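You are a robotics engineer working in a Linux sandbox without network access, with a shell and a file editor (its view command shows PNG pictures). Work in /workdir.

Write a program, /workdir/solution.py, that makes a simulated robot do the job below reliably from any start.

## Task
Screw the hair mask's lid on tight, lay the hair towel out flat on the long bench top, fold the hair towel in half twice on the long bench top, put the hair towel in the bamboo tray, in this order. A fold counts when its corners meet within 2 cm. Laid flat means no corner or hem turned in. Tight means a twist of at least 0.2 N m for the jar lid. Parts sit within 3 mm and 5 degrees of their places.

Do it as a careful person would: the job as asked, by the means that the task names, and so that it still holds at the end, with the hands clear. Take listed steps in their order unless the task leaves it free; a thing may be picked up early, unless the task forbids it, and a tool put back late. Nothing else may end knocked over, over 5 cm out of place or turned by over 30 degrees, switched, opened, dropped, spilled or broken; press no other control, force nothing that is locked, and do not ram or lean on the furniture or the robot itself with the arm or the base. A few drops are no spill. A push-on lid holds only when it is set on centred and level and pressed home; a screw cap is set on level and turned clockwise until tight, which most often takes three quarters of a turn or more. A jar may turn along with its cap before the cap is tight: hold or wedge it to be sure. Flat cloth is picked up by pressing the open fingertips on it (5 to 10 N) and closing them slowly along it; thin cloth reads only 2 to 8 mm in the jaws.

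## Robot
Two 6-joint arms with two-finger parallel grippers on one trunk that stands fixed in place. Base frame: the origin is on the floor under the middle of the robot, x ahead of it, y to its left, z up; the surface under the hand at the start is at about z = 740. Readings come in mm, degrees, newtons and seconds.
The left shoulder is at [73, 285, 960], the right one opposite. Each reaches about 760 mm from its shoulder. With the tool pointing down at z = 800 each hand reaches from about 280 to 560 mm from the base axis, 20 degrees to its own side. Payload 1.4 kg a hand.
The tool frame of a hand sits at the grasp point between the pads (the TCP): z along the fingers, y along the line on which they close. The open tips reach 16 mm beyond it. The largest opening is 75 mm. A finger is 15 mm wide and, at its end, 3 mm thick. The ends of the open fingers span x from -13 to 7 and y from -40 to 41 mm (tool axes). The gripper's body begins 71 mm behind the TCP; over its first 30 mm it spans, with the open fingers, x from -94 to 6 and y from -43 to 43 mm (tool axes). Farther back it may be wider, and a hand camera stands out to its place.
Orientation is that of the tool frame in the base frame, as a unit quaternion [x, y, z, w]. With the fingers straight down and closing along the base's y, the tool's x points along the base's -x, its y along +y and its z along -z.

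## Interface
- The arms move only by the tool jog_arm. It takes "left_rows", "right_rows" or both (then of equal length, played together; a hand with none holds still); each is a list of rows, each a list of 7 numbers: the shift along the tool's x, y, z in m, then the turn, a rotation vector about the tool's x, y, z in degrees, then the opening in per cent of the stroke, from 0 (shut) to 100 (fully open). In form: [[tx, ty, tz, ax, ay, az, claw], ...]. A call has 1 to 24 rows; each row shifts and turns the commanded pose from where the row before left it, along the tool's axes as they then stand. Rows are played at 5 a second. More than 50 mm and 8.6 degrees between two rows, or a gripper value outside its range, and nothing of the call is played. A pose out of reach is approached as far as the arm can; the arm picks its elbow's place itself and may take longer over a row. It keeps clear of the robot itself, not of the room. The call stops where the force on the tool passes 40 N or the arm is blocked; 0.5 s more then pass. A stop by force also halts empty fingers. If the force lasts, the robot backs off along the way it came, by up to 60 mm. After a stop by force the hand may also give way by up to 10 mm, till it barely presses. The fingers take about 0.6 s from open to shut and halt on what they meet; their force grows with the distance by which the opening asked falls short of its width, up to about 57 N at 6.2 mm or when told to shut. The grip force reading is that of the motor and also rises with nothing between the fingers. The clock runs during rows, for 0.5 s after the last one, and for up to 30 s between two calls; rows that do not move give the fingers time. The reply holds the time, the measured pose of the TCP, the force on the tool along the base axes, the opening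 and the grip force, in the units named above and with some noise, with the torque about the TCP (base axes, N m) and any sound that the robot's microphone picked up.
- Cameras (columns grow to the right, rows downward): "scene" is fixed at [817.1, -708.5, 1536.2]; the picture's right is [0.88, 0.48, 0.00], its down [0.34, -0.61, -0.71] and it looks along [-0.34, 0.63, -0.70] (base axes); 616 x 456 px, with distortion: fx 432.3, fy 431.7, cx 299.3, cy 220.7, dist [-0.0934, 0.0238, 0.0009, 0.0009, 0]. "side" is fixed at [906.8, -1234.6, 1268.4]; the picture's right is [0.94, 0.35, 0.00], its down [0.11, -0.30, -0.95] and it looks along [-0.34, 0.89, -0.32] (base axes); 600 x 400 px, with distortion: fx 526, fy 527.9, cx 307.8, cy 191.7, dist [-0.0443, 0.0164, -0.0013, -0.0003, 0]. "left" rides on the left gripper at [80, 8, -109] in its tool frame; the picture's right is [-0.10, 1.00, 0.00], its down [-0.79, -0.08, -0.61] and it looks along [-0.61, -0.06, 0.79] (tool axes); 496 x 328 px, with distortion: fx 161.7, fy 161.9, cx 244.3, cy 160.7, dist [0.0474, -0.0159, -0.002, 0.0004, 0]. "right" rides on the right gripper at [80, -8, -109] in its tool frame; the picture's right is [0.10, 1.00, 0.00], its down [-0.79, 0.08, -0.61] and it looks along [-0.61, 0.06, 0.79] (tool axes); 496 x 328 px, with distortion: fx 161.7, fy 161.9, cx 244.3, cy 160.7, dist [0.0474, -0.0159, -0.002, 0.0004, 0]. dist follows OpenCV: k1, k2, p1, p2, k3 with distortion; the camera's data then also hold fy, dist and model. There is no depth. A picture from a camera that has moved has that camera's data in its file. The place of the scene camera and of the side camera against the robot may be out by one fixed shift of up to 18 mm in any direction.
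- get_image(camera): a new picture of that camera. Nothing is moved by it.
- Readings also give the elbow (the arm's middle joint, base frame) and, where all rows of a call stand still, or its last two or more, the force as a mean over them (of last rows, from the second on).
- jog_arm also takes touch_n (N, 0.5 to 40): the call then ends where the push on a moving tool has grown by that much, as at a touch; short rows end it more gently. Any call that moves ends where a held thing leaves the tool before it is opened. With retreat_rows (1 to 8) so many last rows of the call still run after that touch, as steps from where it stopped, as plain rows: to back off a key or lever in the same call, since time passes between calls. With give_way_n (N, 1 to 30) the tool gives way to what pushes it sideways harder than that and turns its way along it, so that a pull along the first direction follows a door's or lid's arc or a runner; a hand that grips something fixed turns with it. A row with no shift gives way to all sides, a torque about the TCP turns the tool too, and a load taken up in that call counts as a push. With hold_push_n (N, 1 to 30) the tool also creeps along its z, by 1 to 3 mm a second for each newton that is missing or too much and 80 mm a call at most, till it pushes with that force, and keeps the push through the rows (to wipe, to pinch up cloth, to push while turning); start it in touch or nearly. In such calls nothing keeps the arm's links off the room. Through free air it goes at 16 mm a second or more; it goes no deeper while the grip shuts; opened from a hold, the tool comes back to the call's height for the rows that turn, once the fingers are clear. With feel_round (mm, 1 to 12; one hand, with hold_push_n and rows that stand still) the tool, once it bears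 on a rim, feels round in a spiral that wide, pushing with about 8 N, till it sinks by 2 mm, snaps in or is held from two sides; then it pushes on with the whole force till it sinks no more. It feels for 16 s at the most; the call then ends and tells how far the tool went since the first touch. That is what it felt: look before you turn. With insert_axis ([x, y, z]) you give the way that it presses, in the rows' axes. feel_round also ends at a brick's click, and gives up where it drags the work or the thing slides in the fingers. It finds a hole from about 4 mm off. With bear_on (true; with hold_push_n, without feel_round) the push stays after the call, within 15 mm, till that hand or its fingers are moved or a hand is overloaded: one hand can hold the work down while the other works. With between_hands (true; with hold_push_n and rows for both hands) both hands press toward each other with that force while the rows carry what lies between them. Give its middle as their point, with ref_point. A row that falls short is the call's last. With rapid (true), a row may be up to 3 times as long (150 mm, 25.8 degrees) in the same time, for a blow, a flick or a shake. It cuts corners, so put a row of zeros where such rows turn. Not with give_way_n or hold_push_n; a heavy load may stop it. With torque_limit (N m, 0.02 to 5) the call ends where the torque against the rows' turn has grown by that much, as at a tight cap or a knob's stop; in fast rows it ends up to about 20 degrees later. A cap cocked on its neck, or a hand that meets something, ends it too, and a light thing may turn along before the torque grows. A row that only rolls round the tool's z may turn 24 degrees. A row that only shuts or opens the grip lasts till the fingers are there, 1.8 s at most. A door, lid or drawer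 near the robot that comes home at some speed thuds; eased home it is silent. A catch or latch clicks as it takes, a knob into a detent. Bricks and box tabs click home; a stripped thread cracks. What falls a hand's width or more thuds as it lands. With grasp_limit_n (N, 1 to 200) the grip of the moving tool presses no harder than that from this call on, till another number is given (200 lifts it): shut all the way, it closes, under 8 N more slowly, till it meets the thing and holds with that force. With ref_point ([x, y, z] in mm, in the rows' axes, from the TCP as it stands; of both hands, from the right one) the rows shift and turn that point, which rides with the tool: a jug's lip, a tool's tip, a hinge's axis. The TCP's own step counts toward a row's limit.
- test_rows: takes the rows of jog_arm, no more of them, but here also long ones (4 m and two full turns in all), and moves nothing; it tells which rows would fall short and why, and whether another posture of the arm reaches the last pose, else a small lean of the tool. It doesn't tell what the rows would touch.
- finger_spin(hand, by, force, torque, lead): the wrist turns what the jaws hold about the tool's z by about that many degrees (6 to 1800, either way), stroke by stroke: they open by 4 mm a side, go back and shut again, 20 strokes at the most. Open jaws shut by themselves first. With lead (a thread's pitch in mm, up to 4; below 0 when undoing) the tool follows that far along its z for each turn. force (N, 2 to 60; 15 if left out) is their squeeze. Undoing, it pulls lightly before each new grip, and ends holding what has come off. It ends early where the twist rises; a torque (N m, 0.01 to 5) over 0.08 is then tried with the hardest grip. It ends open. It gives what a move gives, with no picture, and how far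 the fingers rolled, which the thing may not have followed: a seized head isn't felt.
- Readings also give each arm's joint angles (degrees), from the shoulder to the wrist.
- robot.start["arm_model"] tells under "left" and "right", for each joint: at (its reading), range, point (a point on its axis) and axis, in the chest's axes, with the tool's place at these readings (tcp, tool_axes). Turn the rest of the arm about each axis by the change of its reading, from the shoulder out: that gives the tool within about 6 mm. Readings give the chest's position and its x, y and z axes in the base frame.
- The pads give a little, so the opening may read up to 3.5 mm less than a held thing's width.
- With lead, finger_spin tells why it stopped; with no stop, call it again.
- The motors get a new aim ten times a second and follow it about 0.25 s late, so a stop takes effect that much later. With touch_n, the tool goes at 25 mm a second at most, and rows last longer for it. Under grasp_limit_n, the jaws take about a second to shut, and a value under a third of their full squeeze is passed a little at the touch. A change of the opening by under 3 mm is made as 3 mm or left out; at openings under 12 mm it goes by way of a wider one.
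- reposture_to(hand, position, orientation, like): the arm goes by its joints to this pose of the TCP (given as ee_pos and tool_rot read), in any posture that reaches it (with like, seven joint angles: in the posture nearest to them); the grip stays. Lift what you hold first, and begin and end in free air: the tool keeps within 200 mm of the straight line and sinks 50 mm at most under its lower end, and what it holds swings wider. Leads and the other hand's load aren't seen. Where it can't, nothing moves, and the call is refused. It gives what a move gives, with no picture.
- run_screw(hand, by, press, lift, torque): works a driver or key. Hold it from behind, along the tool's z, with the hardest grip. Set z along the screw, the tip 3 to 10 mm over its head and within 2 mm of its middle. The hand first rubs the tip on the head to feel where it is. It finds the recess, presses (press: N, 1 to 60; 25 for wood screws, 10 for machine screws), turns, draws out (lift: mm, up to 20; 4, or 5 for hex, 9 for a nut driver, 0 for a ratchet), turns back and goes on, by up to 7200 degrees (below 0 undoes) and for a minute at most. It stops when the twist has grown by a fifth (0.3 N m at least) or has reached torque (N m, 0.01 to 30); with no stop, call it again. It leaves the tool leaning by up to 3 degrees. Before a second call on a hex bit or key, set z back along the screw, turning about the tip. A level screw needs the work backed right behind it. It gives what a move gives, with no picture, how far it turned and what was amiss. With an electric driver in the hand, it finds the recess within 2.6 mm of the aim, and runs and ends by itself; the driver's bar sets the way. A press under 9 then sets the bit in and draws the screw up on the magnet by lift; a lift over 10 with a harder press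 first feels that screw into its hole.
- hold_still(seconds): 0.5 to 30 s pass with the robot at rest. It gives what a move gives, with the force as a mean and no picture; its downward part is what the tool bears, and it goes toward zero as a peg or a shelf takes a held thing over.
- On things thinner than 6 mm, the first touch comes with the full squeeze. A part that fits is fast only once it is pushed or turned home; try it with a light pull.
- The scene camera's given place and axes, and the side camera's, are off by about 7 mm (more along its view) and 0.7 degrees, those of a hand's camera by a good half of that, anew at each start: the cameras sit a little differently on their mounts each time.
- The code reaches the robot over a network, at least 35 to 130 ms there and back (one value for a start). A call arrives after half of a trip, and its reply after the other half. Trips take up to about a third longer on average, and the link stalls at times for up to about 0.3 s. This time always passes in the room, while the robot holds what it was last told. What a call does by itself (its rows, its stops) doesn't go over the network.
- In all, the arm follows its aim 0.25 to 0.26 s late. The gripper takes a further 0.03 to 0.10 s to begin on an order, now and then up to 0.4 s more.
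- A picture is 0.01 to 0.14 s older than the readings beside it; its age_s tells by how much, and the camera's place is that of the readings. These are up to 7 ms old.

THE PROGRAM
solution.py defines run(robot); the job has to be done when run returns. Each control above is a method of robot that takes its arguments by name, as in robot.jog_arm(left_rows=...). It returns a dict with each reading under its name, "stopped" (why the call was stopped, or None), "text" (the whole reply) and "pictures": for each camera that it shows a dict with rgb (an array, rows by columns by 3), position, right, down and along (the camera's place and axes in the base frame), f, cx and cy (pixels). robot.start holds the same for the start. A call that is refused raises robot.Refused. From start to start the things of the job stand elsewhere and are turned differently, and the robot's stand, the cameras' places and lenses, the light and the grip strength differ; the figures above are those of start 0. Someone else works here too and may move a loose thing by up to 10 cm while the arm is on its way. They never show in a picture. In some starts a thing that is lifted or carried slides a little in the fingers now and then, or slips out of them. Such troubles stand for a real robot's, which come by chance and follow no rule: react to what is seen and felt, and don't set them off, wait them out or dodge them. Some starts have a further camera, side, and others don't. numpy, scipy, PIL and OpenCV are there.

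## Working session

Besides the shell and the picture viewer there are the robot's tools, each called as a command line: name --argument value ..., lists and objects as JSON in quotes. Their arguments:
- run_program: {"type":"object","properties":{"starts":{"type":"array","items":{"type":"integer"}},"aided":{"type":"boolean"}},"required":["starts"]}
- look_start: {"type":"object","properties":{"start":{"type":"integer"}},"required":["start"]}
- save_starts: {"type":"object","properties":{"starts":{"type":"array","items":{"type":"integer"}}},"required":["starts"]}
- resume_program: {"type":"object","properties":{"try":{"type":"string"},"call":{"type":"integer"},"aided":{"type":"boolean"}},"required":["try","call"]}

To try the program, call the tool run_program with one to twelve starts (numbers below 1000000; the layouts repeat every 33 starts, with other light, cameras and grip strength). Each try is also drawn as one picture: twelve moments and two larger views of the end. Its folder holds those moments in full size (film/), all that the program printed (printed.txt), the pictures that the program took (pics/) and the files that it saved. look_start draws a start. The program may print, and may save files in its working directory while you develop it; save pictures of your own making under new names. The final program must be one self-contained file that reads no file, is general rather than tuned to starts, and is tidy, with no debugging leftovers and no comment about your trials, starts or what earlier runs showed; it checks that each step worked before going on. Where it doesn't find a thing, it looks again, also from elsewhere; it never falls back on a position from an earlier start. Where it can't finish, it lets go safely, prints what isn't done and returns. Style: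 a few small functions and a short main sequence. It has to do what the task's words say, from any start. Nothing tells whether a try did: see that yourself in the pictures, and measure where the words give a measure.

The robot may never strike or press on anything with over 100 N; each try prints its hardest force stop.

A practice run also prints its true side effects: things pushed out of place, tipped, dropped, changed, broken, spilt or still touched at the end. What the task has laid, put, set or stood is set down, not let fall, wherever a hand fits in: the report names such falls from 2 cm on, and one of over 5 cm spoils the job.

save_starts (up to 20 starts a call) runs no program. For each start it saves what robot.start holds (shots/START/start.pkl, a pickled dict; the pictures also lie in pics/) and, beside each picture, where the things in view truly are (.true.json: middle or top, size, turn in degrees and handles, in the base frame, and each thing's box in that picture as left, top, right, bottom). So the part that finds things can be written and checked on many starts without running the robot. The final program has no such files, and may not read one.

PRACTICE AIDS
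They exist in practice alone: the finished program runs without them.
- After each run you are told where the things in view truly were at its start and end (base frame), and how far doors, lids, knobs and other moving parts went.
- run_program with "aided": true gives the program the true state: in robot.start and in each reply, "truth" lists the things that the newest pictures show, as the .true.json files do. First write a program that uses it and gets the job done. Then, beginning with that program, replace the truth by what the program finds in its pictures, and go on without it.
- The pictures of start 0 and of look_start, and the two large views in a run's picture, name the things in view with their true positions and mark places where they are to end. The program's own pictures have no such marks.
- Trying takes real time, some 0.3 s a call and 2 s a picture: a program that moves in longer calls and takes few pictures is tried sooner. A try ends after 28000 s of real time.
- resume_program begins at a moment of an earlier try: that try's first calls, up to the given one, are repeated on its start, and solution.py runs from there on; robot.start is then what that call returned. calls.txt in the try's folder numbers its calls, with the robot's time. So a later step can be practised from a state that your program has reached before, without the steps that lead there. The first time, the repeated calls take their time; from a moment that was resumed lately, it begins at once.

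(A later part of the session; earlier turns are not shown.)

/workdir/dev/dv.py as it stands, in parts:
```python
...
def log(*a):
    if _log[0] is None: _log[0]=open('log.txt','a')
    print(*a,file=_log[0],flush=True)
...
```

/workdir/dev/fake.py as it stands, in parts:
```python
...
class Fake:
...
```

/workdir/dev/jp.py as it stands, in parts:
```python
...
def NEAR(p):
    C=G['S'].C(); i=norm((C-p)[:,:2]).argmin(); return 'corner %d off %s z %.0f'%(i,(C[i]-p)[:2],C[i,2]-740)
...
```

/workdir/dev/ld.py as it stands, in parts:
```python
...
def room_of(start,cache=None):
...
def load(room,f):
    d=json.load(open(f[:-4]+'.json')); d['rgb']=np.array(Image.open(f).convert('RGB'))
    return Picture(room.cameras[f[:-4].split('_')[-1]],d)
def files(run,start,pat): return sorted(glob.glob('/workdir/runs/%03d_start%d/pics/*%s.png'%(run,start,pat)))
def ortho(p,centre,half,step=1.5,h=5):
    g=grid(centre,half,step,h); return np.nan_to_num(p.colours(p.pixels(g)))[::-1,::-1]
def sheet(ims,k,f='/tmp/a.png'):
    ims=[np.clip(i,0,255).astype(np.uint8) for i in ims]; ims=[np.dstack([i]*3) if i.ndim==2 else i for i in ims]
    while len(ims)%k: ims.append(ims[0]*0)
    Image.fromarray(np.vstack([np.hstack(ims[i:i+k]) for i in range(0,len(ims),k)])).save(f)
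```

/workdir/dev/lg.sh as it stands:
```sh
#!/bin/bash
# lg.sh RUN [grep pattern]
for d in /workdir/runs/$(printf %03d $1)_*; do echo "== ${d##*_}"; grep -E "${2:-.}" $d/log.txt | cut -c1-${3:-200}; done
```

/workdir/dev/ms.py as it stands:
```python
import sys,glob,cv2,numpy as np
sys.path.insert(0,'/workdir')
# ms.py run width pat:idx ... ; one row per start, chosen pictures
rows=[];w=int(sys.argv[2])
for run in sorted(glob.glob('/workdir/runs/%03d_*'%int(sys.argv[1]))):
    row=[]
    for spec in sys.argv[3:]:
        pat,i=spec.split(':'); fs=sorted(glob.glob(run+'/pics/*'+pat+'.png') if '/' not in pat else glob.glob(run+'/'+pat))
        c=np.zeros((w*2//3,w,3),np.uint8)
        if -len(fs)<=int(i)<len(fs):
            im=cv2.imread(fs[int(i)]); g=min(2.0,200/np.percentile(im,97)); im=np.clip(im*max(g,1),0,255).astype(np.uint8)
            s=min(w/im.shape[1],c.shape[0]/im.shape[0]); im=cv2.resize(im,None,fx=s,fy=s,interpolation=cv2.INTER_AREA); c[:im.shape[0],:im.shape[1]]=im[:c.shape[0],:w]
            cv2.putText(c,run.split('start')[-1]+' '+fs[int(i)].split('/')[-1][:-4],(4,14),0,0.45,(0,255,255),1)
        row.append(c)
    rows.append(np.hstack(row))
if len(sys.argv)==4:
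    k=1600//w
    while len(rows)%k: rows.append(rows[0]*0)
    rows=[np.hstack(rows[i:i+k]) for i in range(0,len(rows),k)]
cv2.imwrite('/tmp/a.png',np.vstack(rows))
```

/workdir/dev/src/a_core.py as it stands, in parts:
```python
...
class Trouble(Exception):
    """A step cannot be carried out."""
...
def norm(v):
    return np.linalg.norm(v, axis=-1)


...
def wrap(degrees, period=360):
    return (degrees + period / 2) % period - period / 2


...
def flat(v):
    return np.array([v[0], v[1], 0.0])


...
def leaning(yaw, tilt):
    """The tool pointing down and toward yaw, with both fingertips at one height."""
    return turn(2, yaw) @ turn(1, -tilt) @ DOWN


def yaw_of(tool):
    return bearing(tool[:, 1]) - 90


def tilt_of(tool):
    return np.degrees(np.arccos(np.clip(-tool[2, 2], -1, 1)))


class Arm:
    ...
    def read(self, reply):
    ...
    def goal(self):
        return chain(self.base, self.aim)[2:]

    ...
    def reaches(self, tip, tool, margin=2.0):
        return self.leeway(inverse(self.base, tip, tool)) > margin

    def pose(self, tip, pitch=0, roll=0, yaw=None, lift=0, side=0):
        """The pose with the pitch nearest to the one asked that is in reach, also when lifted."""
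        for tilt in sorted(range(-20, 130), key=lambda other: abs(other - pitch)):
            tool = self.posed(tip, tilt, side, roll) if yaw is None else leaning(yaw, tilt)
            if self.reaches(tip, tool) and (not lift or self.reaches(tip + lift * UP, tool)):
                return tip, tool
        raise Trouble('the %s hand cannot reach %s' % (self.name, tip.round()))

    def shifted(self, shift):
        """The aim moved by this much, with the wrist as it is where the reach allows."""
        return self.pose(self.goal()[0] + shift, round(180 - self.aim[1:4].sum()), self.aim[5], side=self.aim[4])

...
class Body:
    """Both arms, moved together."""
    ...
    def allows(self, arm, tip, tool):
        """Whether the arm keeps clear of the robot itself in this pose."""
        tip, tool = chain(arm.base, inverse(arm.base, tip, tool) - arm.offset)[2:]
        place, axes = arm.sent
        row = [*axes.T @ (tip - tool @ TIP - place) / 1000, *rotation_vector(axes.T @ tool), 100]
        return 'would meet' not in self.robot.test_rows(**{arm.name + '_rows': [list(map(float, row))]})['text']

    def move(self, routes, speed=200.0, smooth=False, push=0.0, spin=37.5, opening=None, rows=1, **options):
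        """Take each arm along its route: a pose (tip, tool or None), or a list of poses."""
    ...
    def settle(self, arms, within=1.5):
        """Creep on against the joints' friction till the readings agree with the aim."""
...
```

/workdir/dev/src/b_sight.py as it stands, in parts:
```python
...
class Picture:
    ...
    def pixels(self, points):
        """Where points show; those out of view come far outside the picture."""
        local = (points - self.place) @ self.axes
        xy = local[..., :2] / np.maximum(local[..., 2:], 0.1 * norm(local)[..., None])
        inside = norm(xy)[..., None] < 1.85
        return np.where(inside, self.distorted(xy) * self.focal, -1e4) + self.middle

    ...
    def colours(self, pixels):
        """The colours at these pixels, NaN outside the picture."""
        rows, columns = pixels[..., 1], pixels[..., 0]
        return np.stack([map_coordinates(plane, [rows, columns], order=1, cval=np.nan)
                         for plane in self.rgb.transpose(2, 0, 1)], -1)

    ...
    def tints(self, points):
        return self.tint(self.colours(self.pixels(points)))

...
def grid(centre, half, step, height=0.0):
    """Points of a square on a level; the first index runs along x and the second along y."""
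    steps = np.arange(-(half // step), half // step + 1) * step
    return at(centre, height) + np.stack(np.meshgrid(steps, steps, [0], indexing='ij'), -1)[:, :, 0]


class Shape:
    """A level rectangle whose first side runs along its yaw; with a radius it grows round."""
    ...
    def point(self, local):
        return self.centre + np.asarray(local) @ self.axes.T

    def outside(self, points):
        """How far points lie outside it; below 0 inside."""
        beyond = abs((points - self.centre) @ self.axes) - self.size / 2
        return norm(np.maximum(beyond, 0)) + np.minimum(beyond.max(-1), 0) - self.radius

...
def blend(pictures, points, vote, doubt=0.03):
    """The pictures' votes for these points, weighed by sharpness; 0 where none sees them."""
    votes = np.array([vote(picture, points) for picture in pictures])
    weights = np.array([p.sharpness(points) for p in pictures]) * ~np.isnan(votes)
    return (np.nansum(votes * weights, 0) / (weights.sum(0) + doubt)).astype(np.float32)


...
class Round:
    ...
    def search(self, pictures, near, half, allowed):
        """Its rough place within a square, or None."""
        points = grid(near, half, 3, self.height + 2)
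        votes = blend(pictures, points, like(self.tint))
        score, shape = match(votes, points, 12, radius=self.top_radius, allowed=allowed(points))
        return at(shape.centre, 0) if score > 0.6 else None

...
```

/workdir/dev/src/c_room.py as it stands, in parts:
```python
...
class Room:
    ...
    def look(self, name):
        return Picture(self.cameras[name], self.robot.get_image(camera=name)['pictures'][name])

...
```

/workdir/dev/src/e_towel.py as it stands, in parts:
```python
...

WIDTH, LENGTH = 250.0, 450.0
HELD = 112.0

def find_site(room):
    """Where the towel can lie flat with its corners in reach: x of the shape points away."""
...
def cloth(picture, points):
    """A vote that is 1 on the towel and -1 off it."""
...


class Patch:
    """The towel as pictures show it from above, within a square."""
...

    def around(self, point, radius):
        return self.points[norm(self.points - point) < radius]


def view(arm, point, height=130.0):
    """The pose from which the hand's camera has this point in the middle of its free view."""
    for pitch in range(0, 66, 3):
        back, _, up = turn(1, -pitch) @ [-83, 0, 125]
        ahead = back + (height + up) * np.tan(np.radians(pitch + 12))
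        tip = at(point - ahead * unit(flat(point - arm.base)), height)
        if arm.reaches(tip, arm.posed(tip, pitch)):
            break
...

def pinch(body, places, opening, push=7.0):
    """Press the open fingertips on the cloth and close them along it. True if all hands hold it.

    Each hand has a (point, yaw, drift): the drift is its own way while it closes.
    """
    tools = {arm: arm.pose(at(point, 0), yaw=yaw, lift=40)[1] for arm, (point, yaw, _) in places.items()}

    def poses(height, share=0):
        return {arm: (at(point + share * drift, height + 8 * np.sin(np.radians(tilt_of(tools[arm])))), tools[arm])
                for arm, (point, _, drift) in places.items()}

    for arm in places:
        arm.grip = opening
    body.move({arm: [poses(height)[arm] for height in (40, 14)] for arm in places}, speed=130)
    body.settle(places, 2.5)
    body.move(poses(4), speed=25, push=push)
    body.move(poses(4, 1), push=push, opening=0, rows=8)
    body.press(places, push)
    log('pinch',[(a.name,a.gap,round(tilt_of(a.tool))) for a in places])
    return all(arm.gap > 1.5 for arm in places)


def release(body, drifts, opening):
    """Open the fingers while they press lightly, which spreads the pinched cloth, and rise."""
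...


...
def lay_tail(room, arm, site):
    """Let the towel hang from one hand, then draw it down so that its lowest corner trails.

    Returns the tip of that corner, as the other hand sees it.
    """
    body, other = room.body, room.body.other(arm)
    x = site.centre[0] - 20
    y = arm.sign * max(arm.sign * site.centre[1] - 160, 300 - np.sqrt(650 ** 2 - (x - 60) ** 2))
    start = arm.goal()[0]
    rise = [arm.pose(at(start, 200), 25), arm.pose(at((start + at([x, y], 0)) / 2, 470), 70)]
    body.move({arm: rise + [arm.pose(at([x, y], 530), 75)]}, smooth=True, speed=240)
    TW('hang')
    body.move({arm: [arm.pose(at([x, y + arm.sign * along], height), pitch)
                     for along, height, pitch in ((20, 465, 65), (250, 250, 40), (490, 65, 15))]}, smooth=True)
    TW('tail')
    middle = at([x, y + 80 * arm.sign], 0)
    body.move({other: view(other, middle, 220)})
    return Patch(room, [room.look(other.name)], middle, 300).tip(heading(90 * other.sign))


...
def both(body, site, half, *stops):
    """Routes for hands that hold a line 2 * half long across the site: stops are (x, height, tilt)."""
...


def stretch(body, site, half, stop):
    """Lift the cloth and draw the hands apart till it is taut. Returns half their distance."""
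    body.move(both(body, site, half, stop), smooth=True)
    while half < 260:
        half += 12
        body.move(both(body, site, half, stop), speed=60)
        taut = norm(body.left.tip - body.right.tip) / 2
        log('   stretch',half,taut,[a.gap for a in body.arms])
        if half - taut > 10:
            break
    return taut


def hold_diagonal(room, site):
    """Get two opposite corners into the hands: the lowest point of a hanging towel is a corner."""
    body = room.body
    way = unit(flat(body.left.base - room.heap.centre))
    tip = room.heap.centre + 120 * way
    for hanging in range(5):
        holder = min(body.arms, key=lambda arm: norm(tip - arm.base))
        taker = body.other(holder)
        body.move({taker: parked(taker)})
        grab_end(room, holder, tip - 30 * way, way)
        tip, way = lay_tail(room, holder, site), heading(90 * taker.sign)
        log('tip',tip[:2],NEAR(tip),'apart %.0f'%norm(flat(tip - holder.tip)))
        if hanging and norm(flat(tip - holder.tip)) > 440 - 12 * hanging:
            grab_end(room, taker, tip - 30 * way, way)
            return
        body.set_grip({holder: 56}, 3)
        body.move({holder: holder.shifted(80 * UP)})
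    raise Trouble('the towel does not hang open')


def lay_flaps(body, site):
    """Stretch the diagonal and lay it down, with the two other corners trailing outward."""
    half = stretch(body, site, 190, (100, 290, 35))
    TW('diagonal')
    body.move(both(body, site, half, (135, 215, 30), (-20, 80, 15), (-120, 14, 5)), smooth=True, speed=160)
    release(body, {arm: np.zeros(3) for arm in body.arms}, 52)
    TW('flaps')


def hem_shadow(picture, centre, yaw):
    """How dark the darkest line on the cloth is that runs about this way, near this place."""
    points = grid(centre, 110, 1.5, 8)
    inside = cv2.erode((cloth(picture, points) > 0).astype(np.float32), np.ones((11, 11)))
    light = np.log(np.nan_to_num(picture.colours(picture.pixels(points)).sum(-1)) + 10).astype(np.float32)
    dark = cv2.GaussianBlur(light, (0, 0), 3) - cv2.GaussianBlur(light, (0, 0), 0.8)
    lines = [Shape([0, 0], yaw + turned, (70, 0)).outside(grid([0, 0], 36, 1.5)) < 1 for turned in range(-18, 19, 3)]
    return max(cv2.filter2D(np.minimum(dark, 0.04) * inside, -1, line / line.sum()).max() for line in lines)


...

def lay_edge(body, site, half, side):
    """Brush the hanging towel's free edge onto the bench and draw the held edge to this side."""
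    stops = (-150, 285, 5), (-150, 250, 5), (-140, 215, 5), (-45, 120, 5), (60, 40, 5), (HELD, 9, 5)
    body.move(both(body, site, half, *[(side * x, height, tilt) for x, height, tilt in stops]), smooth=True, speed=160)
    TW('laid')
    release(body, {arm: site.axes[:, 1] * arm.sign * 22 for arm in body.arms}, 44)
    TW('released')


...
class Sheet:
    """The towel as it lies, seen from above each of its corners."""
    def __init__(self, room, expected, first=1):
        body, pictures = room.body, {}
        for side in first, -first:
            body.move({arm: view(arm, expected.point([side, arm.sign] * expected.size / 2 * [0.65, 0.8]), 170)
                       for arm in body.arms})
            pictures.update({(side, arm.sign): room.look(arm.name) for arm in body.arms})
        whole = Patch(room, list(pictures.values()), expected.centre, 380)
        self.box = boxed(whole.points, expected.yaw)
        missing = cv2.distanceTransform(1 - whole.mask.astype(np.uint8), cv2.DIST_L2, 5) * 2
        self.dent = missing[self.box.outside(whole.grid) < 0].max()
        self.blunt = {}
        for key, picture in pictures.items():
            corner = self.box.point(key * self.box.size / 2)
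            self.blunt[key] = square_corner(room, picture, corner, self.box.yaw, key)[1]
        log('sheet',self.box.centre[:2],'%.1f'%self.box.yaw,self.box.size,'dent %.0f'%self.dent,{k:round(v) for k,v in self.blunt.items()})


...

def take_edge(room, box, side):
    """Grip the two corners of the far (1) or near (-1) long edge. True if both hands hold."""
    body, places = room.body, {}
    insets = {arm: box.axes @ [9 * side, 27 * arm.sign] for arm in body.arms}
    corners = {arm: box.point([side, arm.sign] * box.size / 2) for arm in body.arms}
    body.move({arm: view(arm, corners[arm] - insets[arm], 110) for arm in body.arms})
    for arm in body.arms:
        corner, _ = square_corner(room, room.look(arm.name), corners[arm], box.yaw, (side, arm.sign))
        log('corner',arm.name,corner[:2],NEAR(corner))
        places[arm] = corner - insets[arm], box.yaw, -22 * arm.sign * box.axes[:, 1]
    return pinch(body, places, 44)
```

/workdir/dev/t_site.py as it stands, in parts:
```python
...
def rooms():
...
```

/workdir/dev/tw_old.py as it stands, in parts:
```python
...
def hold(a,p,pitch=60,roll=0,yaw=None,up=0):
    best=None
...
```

```bash
cd /workdir; dev/lg.sh 28 'tip|shad|flaps|edge|laid|rele|heet|corner |ERROR|pinch|SHORT|SHEET' 170 | grep -v '^end'; python dev/ms.py 28 400 film/07*:0 film/08*:0 film/09*:0 film/11*:0
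```

```text
== start13
pinch [('right', 9.7, 3)]
tip [ 578. -150.] corner 2 off [ 9. 14.] z 3 apart 312
pinch [('right', 4.2, 11)]
tip [542. -20.] corner 0 off [ 8. 11.] z 3 apart 438
pinch [('left', 5.9, 23)]
flaps [51 t104 r206] towel (376,98,6) (609,-26,3) (458,-381,30) (544,-265,16) 0.61 top 30.0
shadows [('left', 36), ('right', 31)]
pinch [('left', 4.2, 2)]
pinch [('right', 3.6, 1)]
edge [74 t133 r283] towel (359,28,303) (438,-88,148) (358,-282,171) (467,-335,303) 0.22 top 319.0
laid [75 t138 r298] towel (599,60,13) (527,-74,10) (498,-262,3) (705,-297,25) 0.42 top 44.0
released [78 t141 r311] towel (607,106,3) (527,-73,11) (501,-261,3) (715,-303,5) 0.45 top 36.0
sheet [ 587.  -115.6] 7.0 [209.5 420.5] dent 144 {(1, 1): 28, (1, -1): 3, (-1, 1): 25, (-1, -1): 41}
SHEET 84
corner left [576.5 101.4] corner 0 off [30.5  4.6] z 3
corner right [ 513.7 -342.2] corner 2 off [-12.7  81.2] z 3
ERROR File "/workdir/dev/src/e_towel.py", line 281, in take_edge File "/workdir/dev/src/e_towel.py", line 100, in pinch File "/workdir/dev/src/a_core.py", line 281, in mo
== start14
pinch [('right', 10.9, 19)]
tip [524. -36.] corner 2 off [-61.   4.] z 6 apart 349
pinch [('right', 7.0, 9)]
tip [426.   2.] corner 1 off [-1. -3.] z 14 apart 381
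pinch [('left', 7.5, 2)]
tip [ 510. -124.] corner 2 off [-61.   6.] z 3 apart 405
pinch [('right', 7.9, 2)]
tip [538.  14.] corner 0 off [-14.   6.] z 3 apart 400
pinch [('left', 6.8, 15)]
tip [ 404. -134.] corner 2 off [-49.  31.] z 3 apart 416
pinch [('right', 8.3, 1)]
flaps [92 t199 r508] towel (294,92,3) (448,106,3) (472,-291,14) (545,-239,9) 0.52 top 38.0
shadows [('left', 40), ('right', 40)]
pinch [('left', 8.5, 1)]
pinch [('right', 4.2, 2)]
edge [117 t239 r655] towel (281,53,314) (305,73,145) (406,-255,85) (435,-246,288) 0.15 top 336.0
laid [118 t244 r676] towel (515,124,28) (411,191,15) (417,-237,3) (665,-175,10) 0.76 top 51.0
released [121 t248 r690] towel (509,160,26) (392,204,14) (408,-224,3) (666,-198,10) 0.83 top 48.0
sheet [512.2  -0.6] 7.1 [269.2 434.4] dent 80 {(1, 1): 55, (1, -1): 4, (-1, 1): 10, (-1, -1): 7}
SHEET 127
corner left [383.9 208.8] corner 1 off [ 8.1 -4.8] z 14
corner right [ 402.7 -226.1] corner 2 off [5.3 2.1] z 3
pinch [('left', 4.7, 2), ('right', 4.5, 1)]
laid [139 t271 r754] towel (533,204,3) (308,78,5) (440,-270,2) (695,-201,10) 0.95 top 25.0
released [142 t274 r763] towel (536,204,3) (297,107,6) (447,-297,3) (694,-201,10) 0.99 top 10.0
sheet [498.7 -45.5] 21.1 [278.3 433.1] dent 16 {(-1, 1): 4, (-1, -1): 3, (1, 1): 6, (1, -1): 4}
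SHEET 148
== start15
pinch [('right', 10.3, 6)]
tip [ 508. -160.] corner 2 off [18. 10.] z 3 apart 289
pinch [('right', 5.5, 2)]
tip [400. -14.] corner 0 off [ 8. 11.] z 3 apart 439
pinch [('left', 4.3, 1)]
flaps [50 t94 r204] towel (275,66,3) (530,-2,3) (444,-384,35) (427,-179,3) 0.54 top 35.0
shadows [('left', 31), ('right', 19)]
pinch [('left', 4.3, 2)]
pinch [('right', 6.2, 2)]
edge [83 t137 r300] towel (267,24,311) (363,-46,129) (434,-358,331) (337,-253,125) 0.2 top 331.0
laid [84 t142 r314] towel (498,93,28) (414,-13,7) (651,-280,45) (420,-218,3) 0.58 top 45.0
released [87 t145 r330] towel (576,181,23) (414,-8,7) (665,-320,6) (421,-217,3) 0.64 top 23.0
sheet [522.6 -93.5] 11.6 [240.3 500.9] dent 130 {(1, 1): 5, (1, -1): 3, (-1, 1): 6, (-1, -1): 39}
SHEET 93
corner left [425.5  70.6] corner 1 off [-11.5 -78.6] z 7
corner right [ 426.4 -265.9] corner 3 off [-5.4 48.9] z 3
pinch [('left', 0.0, 2), ('right', 0.0, 1)]
== start5
pinch [('right', 8.7, 10)]
tip [470. -80.] corner 2 off [-6. 12.] z 3 apart 327
pinch [('right', 8.3, 2)]
tip [486.   4.] corner 0 off [-37.  -2.] z 9 apart 412
pinch [('left', 7.8, 12)]
tip [ 518.  -101.4] corner 2 off [23.  -3.6] z 10 apart 403
pinch [('right', 6.4, 7)]
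tip [364.  14.] corner 0 off [-18.   8.] z 3 apart 439
pinch [('left', 6.9, 1)]
flaps [76 t172 r363] towel (284,86,3) (536,62,3) (457,-353,5) (594,-200,3) 0.58 top 32.0
shadows [('left', 22), ('right', 40)]
pinch [('right', 7.4, 1)]
pinch [('left', 7.1, 10)]
edge [101 t211 r467] towel (289,65,91) (322,50,287) (458,-317,268) (460,-333,97) 0.2 top 313.0
laid [102 t216 r481] towel (325,58,3) (551,133,3) (698,-232,15) (529,-328,5) 0.87 top 24.0
released [105 t219 r493] towel (325,58,3) (558,170,4) (697,-235,3) (529,-328,5) 0.92 top 29.0
sheet [533.2 -86.2] 23.5 [270.  435.6] dent 31 {(1, 1): 7, (1, -1): 9, (-1, 1): 4, (-1, -1): 9}
SHEET 111
corner left [326.7  50.7] corner 0 off [-1.7  7.3] z 3
corner right [ 516.2 -333.2] corner 3 off [12.8  5.2] z 5
pinch [('left', 5.3, 2), ('right', 3.4, 1)]
laid [124 t243 r585] towel (334,58,2) (571,179,8) (724,-228,8) (478,-291,3) 0.98 top 24.0
released [127 t247 r593] towel (323,89,3) (571,179,8) (723,-229,7) (479,-319,4) 1.0 top 9.0
sheet [527.2 -70.4] 19.6 [277.2 428.3] dent 11 {(-1, 1): 5, (-1, -1): 5, (1, 1): 8, (1, -1): 5}
SHEET 133
```

```bash
cd /workdir; cat > dev/t.py <<'E'
from ld import *
import re
ims=[]
for s in (13,14,15,5):
    room=room_of(s); site=find_site(room); L=open('/workdir/runs/028_start%d/log.txt'%s).read()
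    F=files(28,s,'t'); 
    # pictures after the flaps call
    n=int(re.search(r'flaps \[\d+ t(\d+)',L).group(1))
    names=[f.split('/')[-1][:-4] for f in F]
    pairs=[i for i in range(2,len(F)-1) if 'left' in F[i] and 'right' in F[i+1] and int(names[i+1][:3])-int(names[i][:3])<=2]
    print(s,[names[i] for i in pairs])
    for i in pairs[:1]:
      for f in F[i:i+2]:
        o=ortho(load(room,f),site.point([-30,0]),290,1.5); g=np.log(o.sum(-1)+10).astype(np.float32)
        ims+=[o*1.3,128+1200*(cv2.GaussianBlur(g,(0,0),1)-cv2.GaussianBlur(g,(0,0),5))]
sheet(ims,4)
E
python dev/t.py
```

```text
13 ['068_left', '100_left', '103_left', '107_left']
14 ['120_left', '152_left', '155_left', '158_left', '175_left', '178_left']
15 ['067_left', '110_left', '113_left', '117_left']
5 ['101_left', '133_left', '136_left', '139_left', '157_left', '160_left']
```

View /tmp/a.png

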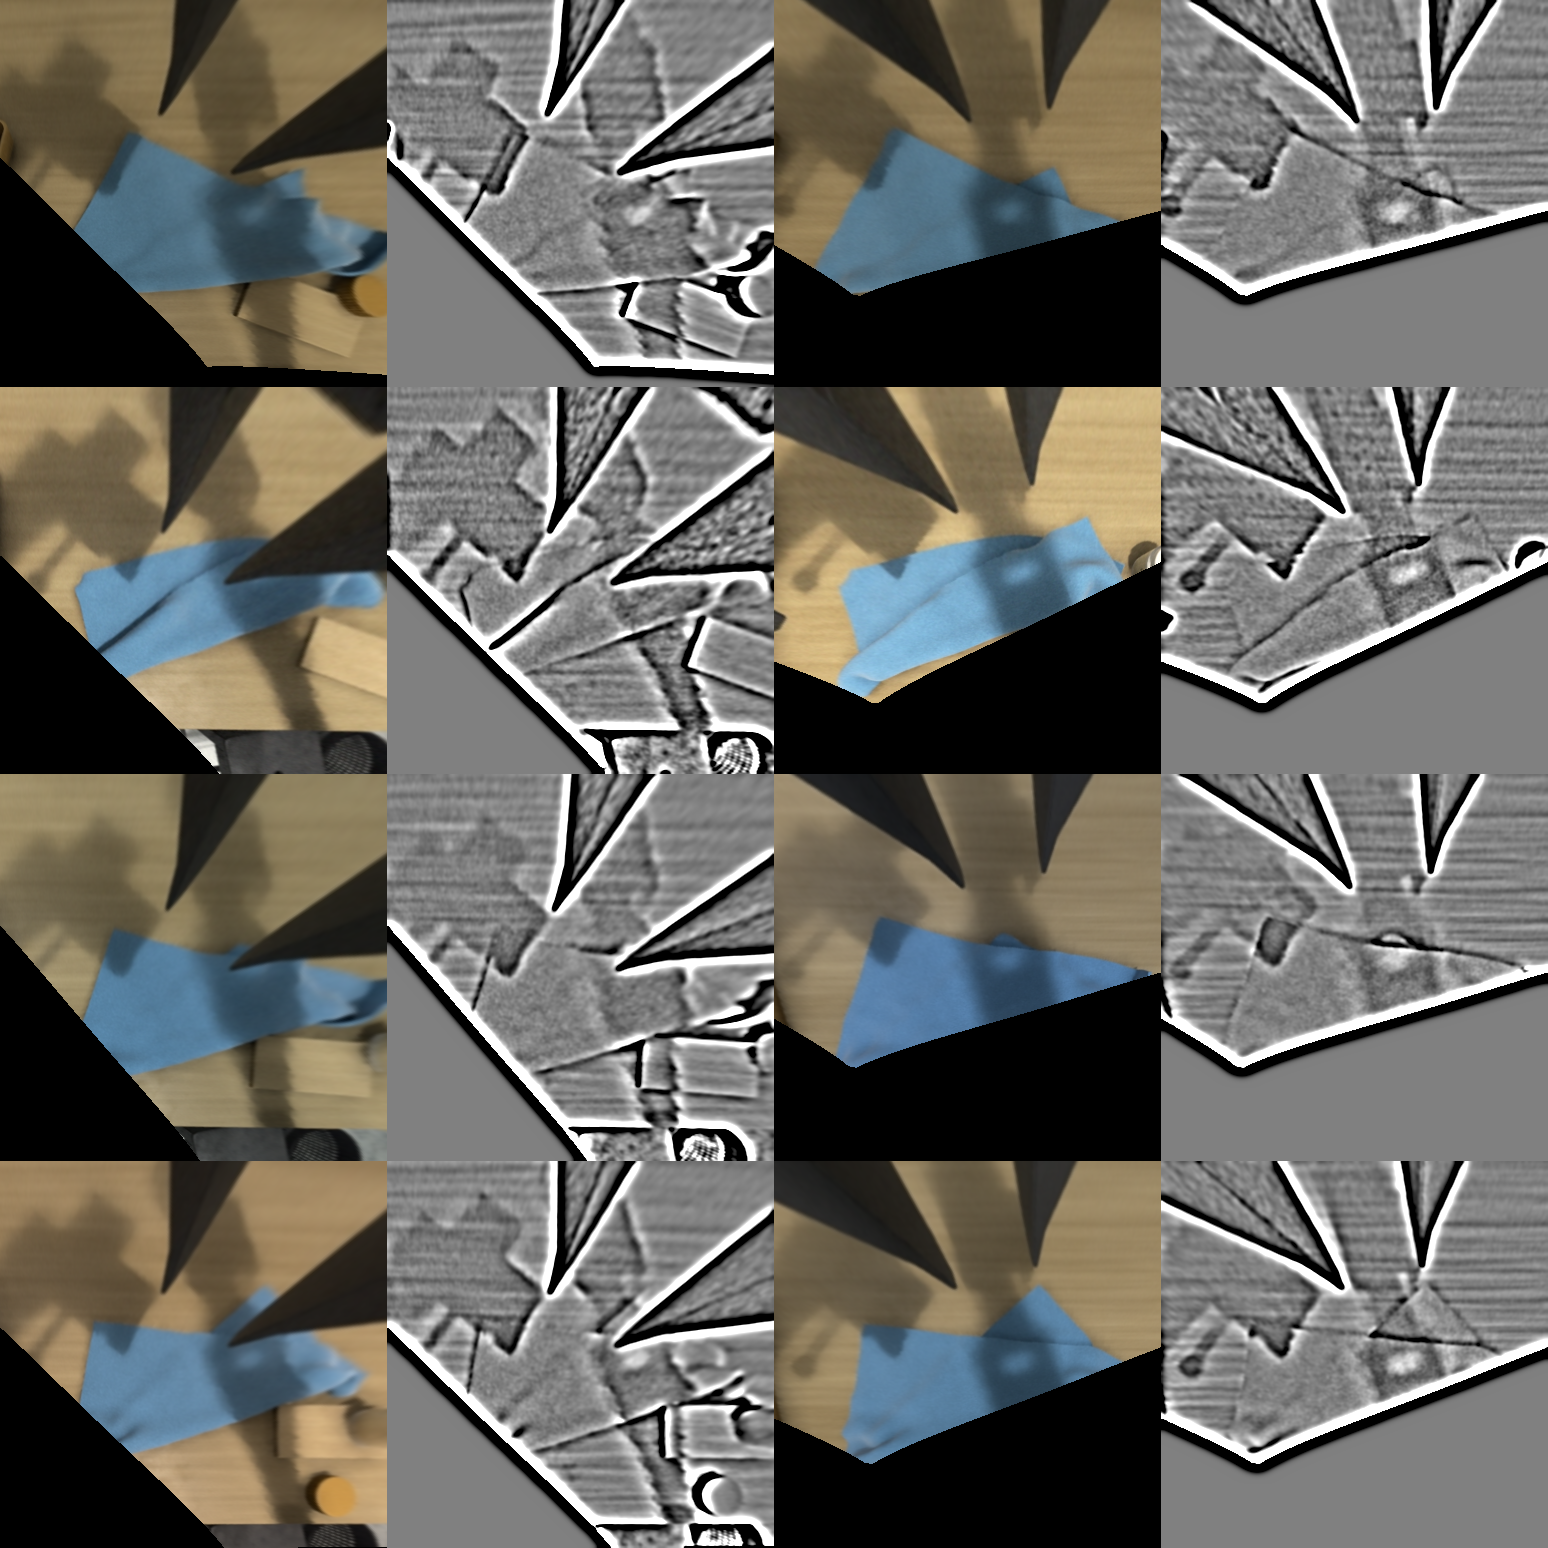

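```bash
cd /workdir; grep -E "hang|tail|tip|^end" runs/028_start14/log.txt | cut -c1-120 | head -32; grep -n get_image runs/028_start14/calls.txt | head -3; cat > dev/t.py <<'E'
from ld import *
import re
ims=[]
for s in (14,5):
    room=room_of(s); site=find_site(room)
    for f in files(28,s,'t')[2:]:
        p=load(room,f)
        if p.tip[2]>940 and len(ims)<(5 if s==14 else 10): ims.append(ortho(p,site.point([0,0]),330,2)*1.3)
sheet(ims,5)
E
python dev/t.py
```

```text
end right [ 629.2 -235.3] [ 634.4 -263.6] corner 0 off [10.8 -3.7] z 12
end right [ 630.4 -235.6] [ 634.  -264.1] corner 0 off [ 9.6 -3.4] z 12
hang [12 t23 r39] towel (462,123,517) (435,127,387) (482,71,102) (408,153,171) 0.13 top 546.0
tail [14 t30 r52] towel (461,-374,58) (449,-253,48) (463,-32,6) (415,-115,19) 0.42 top 96.0
tip [524. -36.] corner 2 off [-61.   4.] z 6 apart 349
end right [528. -24.] [520.  -47.1] corner 2 off [-65.  -8.] z 6
hang [26 t62 r121] towel (435,135,79) (471,159,123) (442,133,474) (382,124,398) 0.1 top 546.0
tail [28 t69 r140] towel (423,9,3) (425,-1,14) (445,-341,67) (407,-267,23) 0.44 top 84.0
tip [426.   2.] corner 1 off [-1. -3.] z 14 apart 381
end left [426.   2.] [434.1 -24.4] corner 1 off [-1. -3.] z 14
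hang [43 t93 r199] towel (465,-203,489) (446,-196,516) (417,-202,143) (427,-142,153) 0.1 top 550.0
tail [45 t100 r214] towel (430,286,58) (451,279,88) (449,-118,3) (402,-40,3) 0.44 top 88.0
tip [ 510. -124.] corner 2 off [-61.   6.] z 3 apart 405
end right [ 506. -122.] [ 506.6 -100.1] corner 2 off [-57.   4.] z 3
hang [57 t125 r276] towel (513,146,118) (416,112,156) (450,99,461) (464,75,417) 0.12 top 548.0
tail [59 t132 r289] towel (524,20,3) (431,-128,9) (402,-378,51) (419,-321,4) 0.41 top 86.0
tip [538.  14.] corner 0 off [-14.   6.] z 3 apart 400
end left [532.  18.] [529.3  -7.4] corner 0 off [-8.  2.] z 3
hang [74 t161 r382] towel (459,-208,503) (494,-185,345) (445,-241,71) (472,-184,144) 0.11 top 539.0
tail [76 t168 r404] towel (446,278,64) (443,155,3) (355,-103,3) (459,-25,3) 0.38 top 77.0
tip [ 404. -134.] corner 2 off [-49.  31.] z 3 apart 416
end right [ 402. -134.] [ 402.5 -107.8] corner 2 off [-47.  31.] z 3
end left [307.7 107.8] [316.4  82.2] corner 0 off [-13.7 -15.8] z 3
end left [304.4 108.2] [313.   82.7] corner 0 off [-10.4 -16.2] z 3
end right [ 546.  -239.7] [ 525.9 -223.4] corner 3 off [-1.   1.7] z 9
end right [ 545.9 -237.4] [ 518.6 -228.1] corner 3 off [-0.9 -0.6] z 9
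3:3 7.6 s get_image
5:5 8.7 s get_image
16:16 32.7 s get_image
```

View /tmp/a.png

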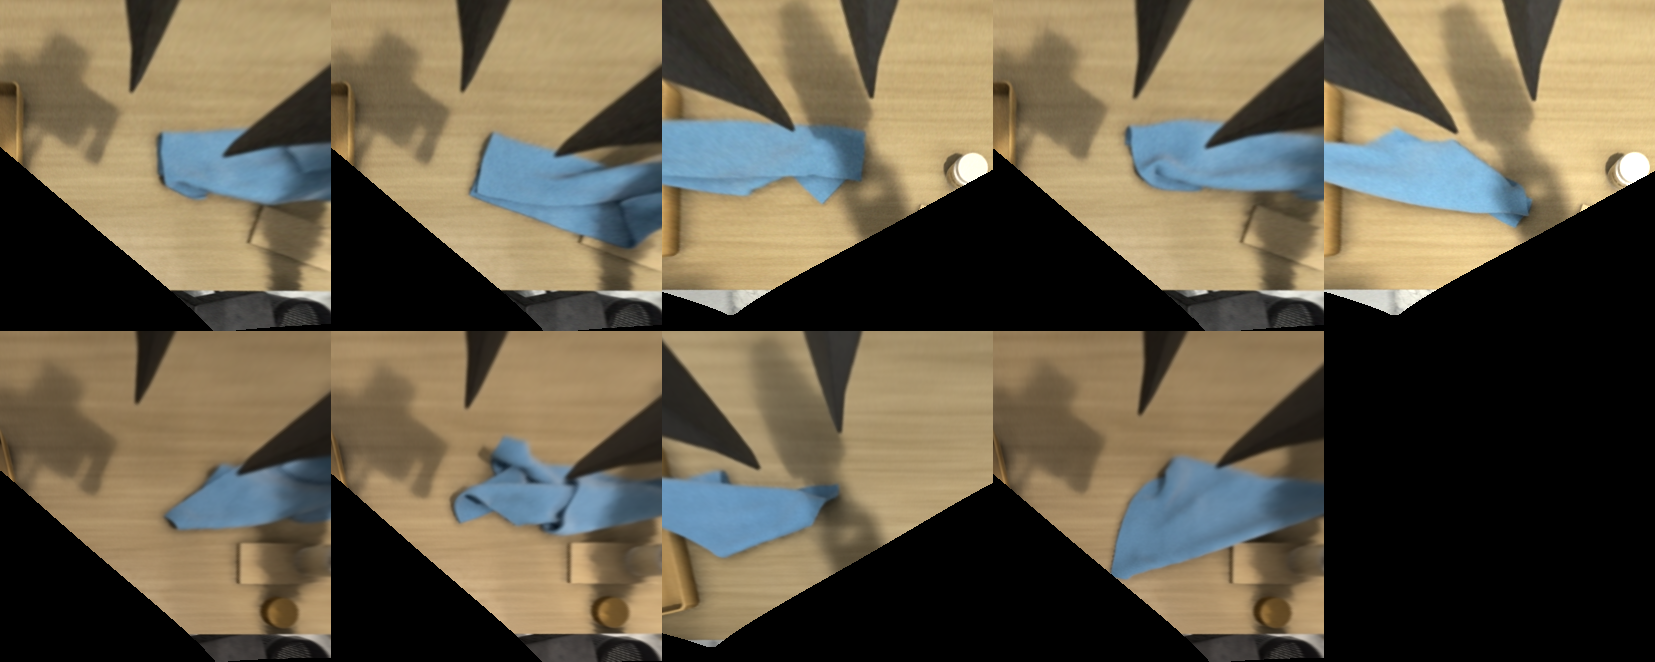

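```bash
cd /workdir; python - <<'E'
s=open('dev/src/e_towel.py').read()
a=s.index('def hem_shadow('); b=s.index('def lay_edge(')
s=s[:a]+'''def hem_signs(picture, points):
    """Where a hem shows that runs along the second index: as an outline, or as a thin shadow."""
    def beside(plane, steps):
        return np.roll(plane, steps, 0), np.roll(plane, -steps, 0)

    rgb = picture.colours(picture.pixels(points))
    on, light = (cv2.blur(np.nan_to_num(plane).astype(np.float32), (15, 1))
                 for plane in (cloth(picture, points), np.log(rgb.sum(-1) + 10)))
    inner, outer = beside(on, 4)
    shadow = (np.minimum(*beside(light, 3)) - light) / 0.03 - 0.4
    return np.clip(np.where(outer > 0.5, shadow, -outer), 0, 1) * (inner > 0.5)


def find_hem(pictures, site, side):
    """The long hem that lies on top and faces this side (1 is far), and how much of it shows."""
    lattice, best = grid([0, 0], 330, 2)[70:-70, :, :2] * [side, 1], (-1, None)
    for turned in range(-44, 45, 4):
        points = Shape(site.centre, site.yaw + turned, height=6).point(lattice)
        signs = np.max([hem_signs(picture, points) for picture in pictures], 0)
        near = cv2.blur(cv2.dilate(signs, np.ones((9, 1))), (1, 5))
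        score = cv2.blur(near, (int(LENGTH / 2), 1), borderType=cv2.BORDER_CONSTANT)
        if score.max() > best[0]:
            best = score.max(), Shape(points.reshape(-1, 3)[score.argmax()], site.yaw + turned)
    return best


'''+s[b:]
s=s.replace("WIDTH, LENGTH = 250.0, 450.0\nHELD = 112.0","WIDTH, LENGTH = 262.0, 436.0\nHELD = 118.0")
open('dev/src/e_towel.py','w').write(s)
E
cat > dev/t.py <<'E'
from ld import *
ims=[]
dv.WIDTH,dv.LENGTH=250.,450.
cases=[(28,13,[68],1),(28,14,[120],1),(28,15,[67],1),(28,5,[101],1),(27,13,[99],1),(27,7,[69],1),(28,13,[100,103],-1),(28,14,[152,155],-1),(28,15,[110,113],-1),(28,5,[133,136],-1),(28,14,[175,178],1),(28,5,[157,160],1)]
for run,s,ns,side in cases:
    room=room_of(s); dv.WIDTH,dv.LENGTH=250.,450.; site=find_site(room); dv.WIDTH,dv.LENGTH=262.,436.
    F=files(run,s,'t'); nums=[int(f.split('/')[-1][:3]) for f in F]
    P=[load(room,F[nums.index(n)+k]) for n in ns for k in (0,1)]
    t=time.time(); sc,h=find_hem(P,site,side); print(run,s,side,'%.2f'%sc,h.yaw-site.yaw,'%.1fs'%(time.time()-t))
    g=grid(site.centre,330,2,5)
    o=np.dstack([blend(P,g,lambda p,x:np.where(np.isnan(p.tints(x)),np.nan,p.colours(p.pixels(x))[...,c]),0.002) for c in range(3)])*1.3
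    o[Shape(h.centre,h.yaw,(0,436)).outside(g)<1.2]=(255,0,0); ims.append(o[::-1,::-1])
sheet(ims,4)
E
python dev/t.py
```

```text
28 13 1 0.98 -32 1.1s
28 14 1 0.92 12 1.1s
28 15 1 0.98 -32 1.1s
28 5 1 0.83 -28 1.2s
27 13 1 0.96 16 1.1s
27 7 1 0.84 -16 1.2s
28 13 -1 0.97 -32 2.2s
28 14 -1 0.97 -20 2.2s
28 15 -1 0.99 -40 2.4s
28 5 -1 1.00 8 2.4s
28 14 1 0.97 0 2.4s
28 5 1 1.00 4 2.3s
```

View /tmp/a.png

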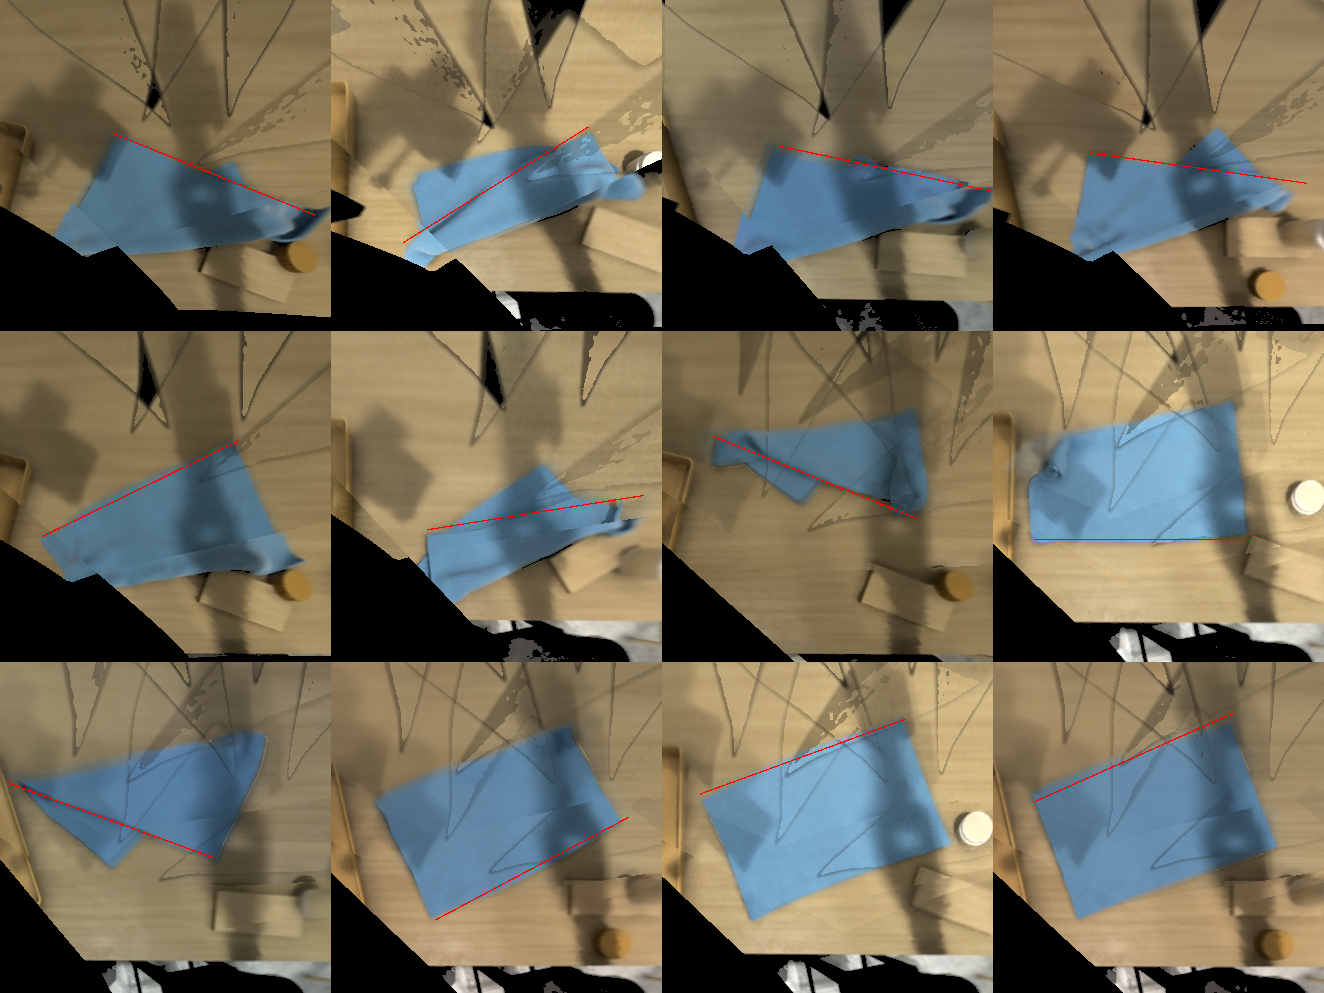

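```bash
cd /workdir; python - <<'E'
s=open('dev/src/e_towel.py').read()
s=s.replace('''    def around(self, point, radius):
        return self.points[norm(self.points - point) < radius]
''','''    def around(self, point, radius):
        return self.points[norm(self.points - point) < radius]

    def footing(self, yaw, direction):
        """The farthest place in this direction where open jaws across the yaw both stand on cloth."""
        jaws = Shape([0, 0], yaw, (18, JAWS + 10)).outside(grid([0, 0], 36, 2)) < 0
        places = self.grid[cv2.filter2D(self.mask * 1.0, -1, jaws / jaws.sum()) > 0.97]
        if not len(places):
            raise Trouble('the towel is not where it was laid')
        return places[(places @ direction).argmax()]
''')
s=s.replace("HELD = 118.0","HELD = WIDTH / 2 - 9\nJAWS = 44.0")
s=s.replace('''def pinch(body, places, opening, push=7.0):''','''def level_jaws(arm, point, yaw):
    """The tool's axes for a pinch, with the jaws as nearly across the yaw as the arm allows."""
    for turned in sorted(range(-90, 91, 10), key=abs):
        for tilt in range(43):
            tool = leaning(yaw + turned, tilt)
            if all(arm.reaches(at(point, height), tool, 4) for height in (0, 45)):
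                return tool
    raise Trouble('the %s hand cannot reach the towel' % arm.name)


def pinch(body, places, opening, push=7.0):''')
s=s.replace("tools = {arm: arm.pose(at(point, 0), yaw=yaw, lift=40)[1] for arm","tools = {arm: level_jaws(arm, point, yaw) for arm")
s=s.replace("((20, 465, 65), (250, 250, 40), (490, 65, 15))","((40, 480, 65), (280, 250, 40), (520, 65, 15))")
s=s.replace("> 440 - 12 * hanging:","> 400:")
s=s.replace('''    body.move(both(body, site, half, stop), smooth=True)
    while half < 260:''','''    half = norm(flat(body.left.tip - body.right.tip)) / 2 - 10
    body.move({arm: [arm.shifted(40 * UP)] + route for arm, route in both(body, site, half, stop).items()}, smooth=True)
    while half < 260:''').replace("def stretch(body, site, half, stop):","def stretch(body, site, stop):").replace("stretch(body, site, 190, (100","stretch(body, site, (100")
s=s.replace("stops = (-150, 285, 5), (-150, 250, 5), (-140, 215, 5), (-45, 120, 5), (60, 40, 5), (HELD, 9, 5)\n    body.move(both(body, site, half,","half = stretch(body, site, (-150 * side, 300, 5))\n    TW('edge')\n    stops = (-150, 262, 5), (-140, 225, 5), (-45, 125, 5), (65, 40, 5), (HELD, 9, 5)\n    body.move(both(body, site, half,").replace("def lay_edge(body, site, half, side):","def lay_edge(body, site, side):")
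s=s.replace("        whole = Patch(room, list(pictures.values()), expected.centre, 380)","        self.pictures = list(pictures.values())\n        whole = Patch(room, self.pictures, expected.centre, 380)")
s=s.replace("        log('sheet',","        self.flat = self.dent < 19 and max(self.blunt.values()) < 10 and all(self.box.size > [WIDTH - 8, LENGTH - 18])\n        log('sheet',self.flat,")
a=s.index('def take_edge(')
s=s[:a]+'''def hem_ends(room, hem, side):
    """For each hand, the place for a pinch at its end of the hem, as seen from right above."""
    body, frame = room.body, hem.axes * [side, 1]
    places = {arm: hem.centre + frame @ [-9, (LENGTH / 2 - 27) * arm.sign] for arm in body.arms}
    for _ in range(3):
        body.move({arm: view(arm, places[arm], 120) for arm in body.arms})
        last, places = places, {
            arm: Patch(room, [room.look(arm.name)], places[arm], 130).footing(hem.yaw, frame @ [0.7, arm.sign])
            for arm in body.arms}
        for arm in body.arms: log('hem end',arm.name,places[arm][:2],NEAR(places[arm]))
        if max(norm(flat(places[arm] - last[arm])) for arm in body.arms) < 25:
            break
    return places


def inward(arm, hem):
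    """The way a hand goes while it closes, so that its inner finger stands still."""
    return -JAWS / 2 * arm.sign * hem.axes[:, 1]


def take_hem(room, hem, side):
    """Grip both ends of a long hem. True if both hands hold."""
    places = hem_ends(room, hem, side)
    return pinch(room.body, {arm: (place, hem.yaw, inward(arm, hem)) for arm, place in places.items()}, JAWS)


def spread(room, site):
    """Lift the towel by its top hem and lay it out again, from either side in turn, till it is flat."""
    body = room.body
    for side in (1, -1) * 3:
        sheet = Sheet(room, site, -side)
        if sheet.flat:
            return sheet
        score, hem = find_hem(sheet.pictures, site, side)
        log('hem %.2f'%score,hem.yaw-site.yaw)
        if score < 0.6:
            return None
        if take_hem(room, hem, side):
            lay_edge(body, site, side)
        else:
            release(body, {arm: -inward(arm, hem) for arm in body.arms}, JAWS)
    return None
'''
open('dev/src/e_towel.py','w').write(s)
open('dev/src/f_fold.py','w').write('''

# ------------------------------------------------------------------- folding

def arc(start, end, rest):
    """Points of the way on which a hem is carried over to its place, where it ends at this height."""
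    reach = norm(flat(end - start))
    return [at(start + share * (end - start), rest + rise * reach)
            for share, rise in ((0.03, 0.05), (0.17, 0.17), (0.5, 0.38), (0.85, 0.15), (1, 0))]


def fold_long(room, box):
    """Fold the far long hem onto the near one."""
    body = room.body
    near, far = (Shape(box.point([side * WIDTH / 2, 0]), box.yaw) for side in (-1, 1))
    goals = hem_ends(room, near, -1)
    if not take_hem(room, far, 1):
        raise Trouble('the far hem could not be pinched')
    TW('pinched')
    body.move({arm: [arm.pose(point, 0, yaw=box.yaw) for point in arc(arm.goal()[0], goals[arm] + inward(arm, near), 14)]
               for arm in body.arms}, speed=110, smooth=True)
    body.settle(body.arms)
    TW('over')
    release(body, {arm: -inward(arm, near) for arm in body.arms}, JAWS)
    TW('folded')
''')
E
cat > dev/t_dry2.py <<'E'
import sys; sys.path.insert(0,'/workdir/dev'); sys.path.insert(0,'/workdir')
import os; os.chdir('/tmp')
from fake import *; import dv,jp,t_site
dv.log=dv.TW=dv.NEAR=lambda *a:None
def fe(room,arm,g,d): room.body.move({arm:view(arm,g)}); return g
dv.find_end=fe
class FP:
    def __init__(s,room,p,c,h): s.c=c
    def tip(s,d): return s.c+60*d
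    def footing(s,y,d): return s.c
dv.Patch=FP
for s,r in t_site.rooms():
    if len(sys.argv)>1 and str(s) not in sys.argv: continue
    F=Fake(pickle.load(open('/workdir/shots/13/start.pkl','rb'))); F.hold=4
    r.robot=F; b=r.body=Body(F); site=find_site(r); r.look=lambda n:None
    T=[[(round(tilt_of(t)),round(wrap(yaw_of(t)-site.yaw))) for t in [level_jaws(a,site.point([v,191*a.sign]),site.yaw)]][0] for v in (122,-122) for a in b.arms]
    try:
        for side in (1,-1): take_hem(r,Shape(site.point([side*131,0]),site.yaw),side); dv.stretch=lambda b,site,stop:(b.move(both(b,site,175,stop)),175)[1]; lay_edge(b,site,side)
        fold_long(r,site); print(s,site.centre[:2],site.yaw,T)
    except Trouble as e:
        import traceback; print(s,site.centre[:2],site.yaw,T,e,[l.name+':%d'%l.lineno for l in traceback.extract_tb(e.__traceback__)][1:4])
E
export OMP_NUM_THREADS=1 OPENBLAS_NUM_THREADS=1; time python dev/t_dry2.py
```

```text
0 [490. -70.] 15 [(9, 0), (27, 0), (0, 0), (0, 0)] the left hand cannot reach [564. 125. 745.] ['take_hem:321', 'pinch:119', 'move:281']
1 [490. -90.] 15 [(10, 0), (26, 0), (0, 0), (0, 0)] the left hand cannot reach [564. 105. 745.] ['take_hem:321', 'pinch:119', 'move:281']Traceback (most recent call last):
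  File "/workdir/dev/t_dry2.py", line 16, in <module>
    T=[[(round(tilt_of(t)),round(wrap(yaw_of(t)-site.yaw))) for t in [level_jaws(a,site.point([v,191*a.sign]),site.yaw)]][0] for v in (122,-122) for a in b.arms]
                                                                      ~~~~~~~~~~^^^^^^^^^^^^^^^^^^^^^^^^^^^^^^^^^^^^^^^
  File "/workdir/dev/src/e_towel.py", line 100, in level_jaws
    raise Trouble('the %s hand cannot reach the towel' % arm.name)
dv.Trouble: the right hand cannot reach the towel

real	0m6.225s
user	0m6.053s
sys	0m0.164s
```

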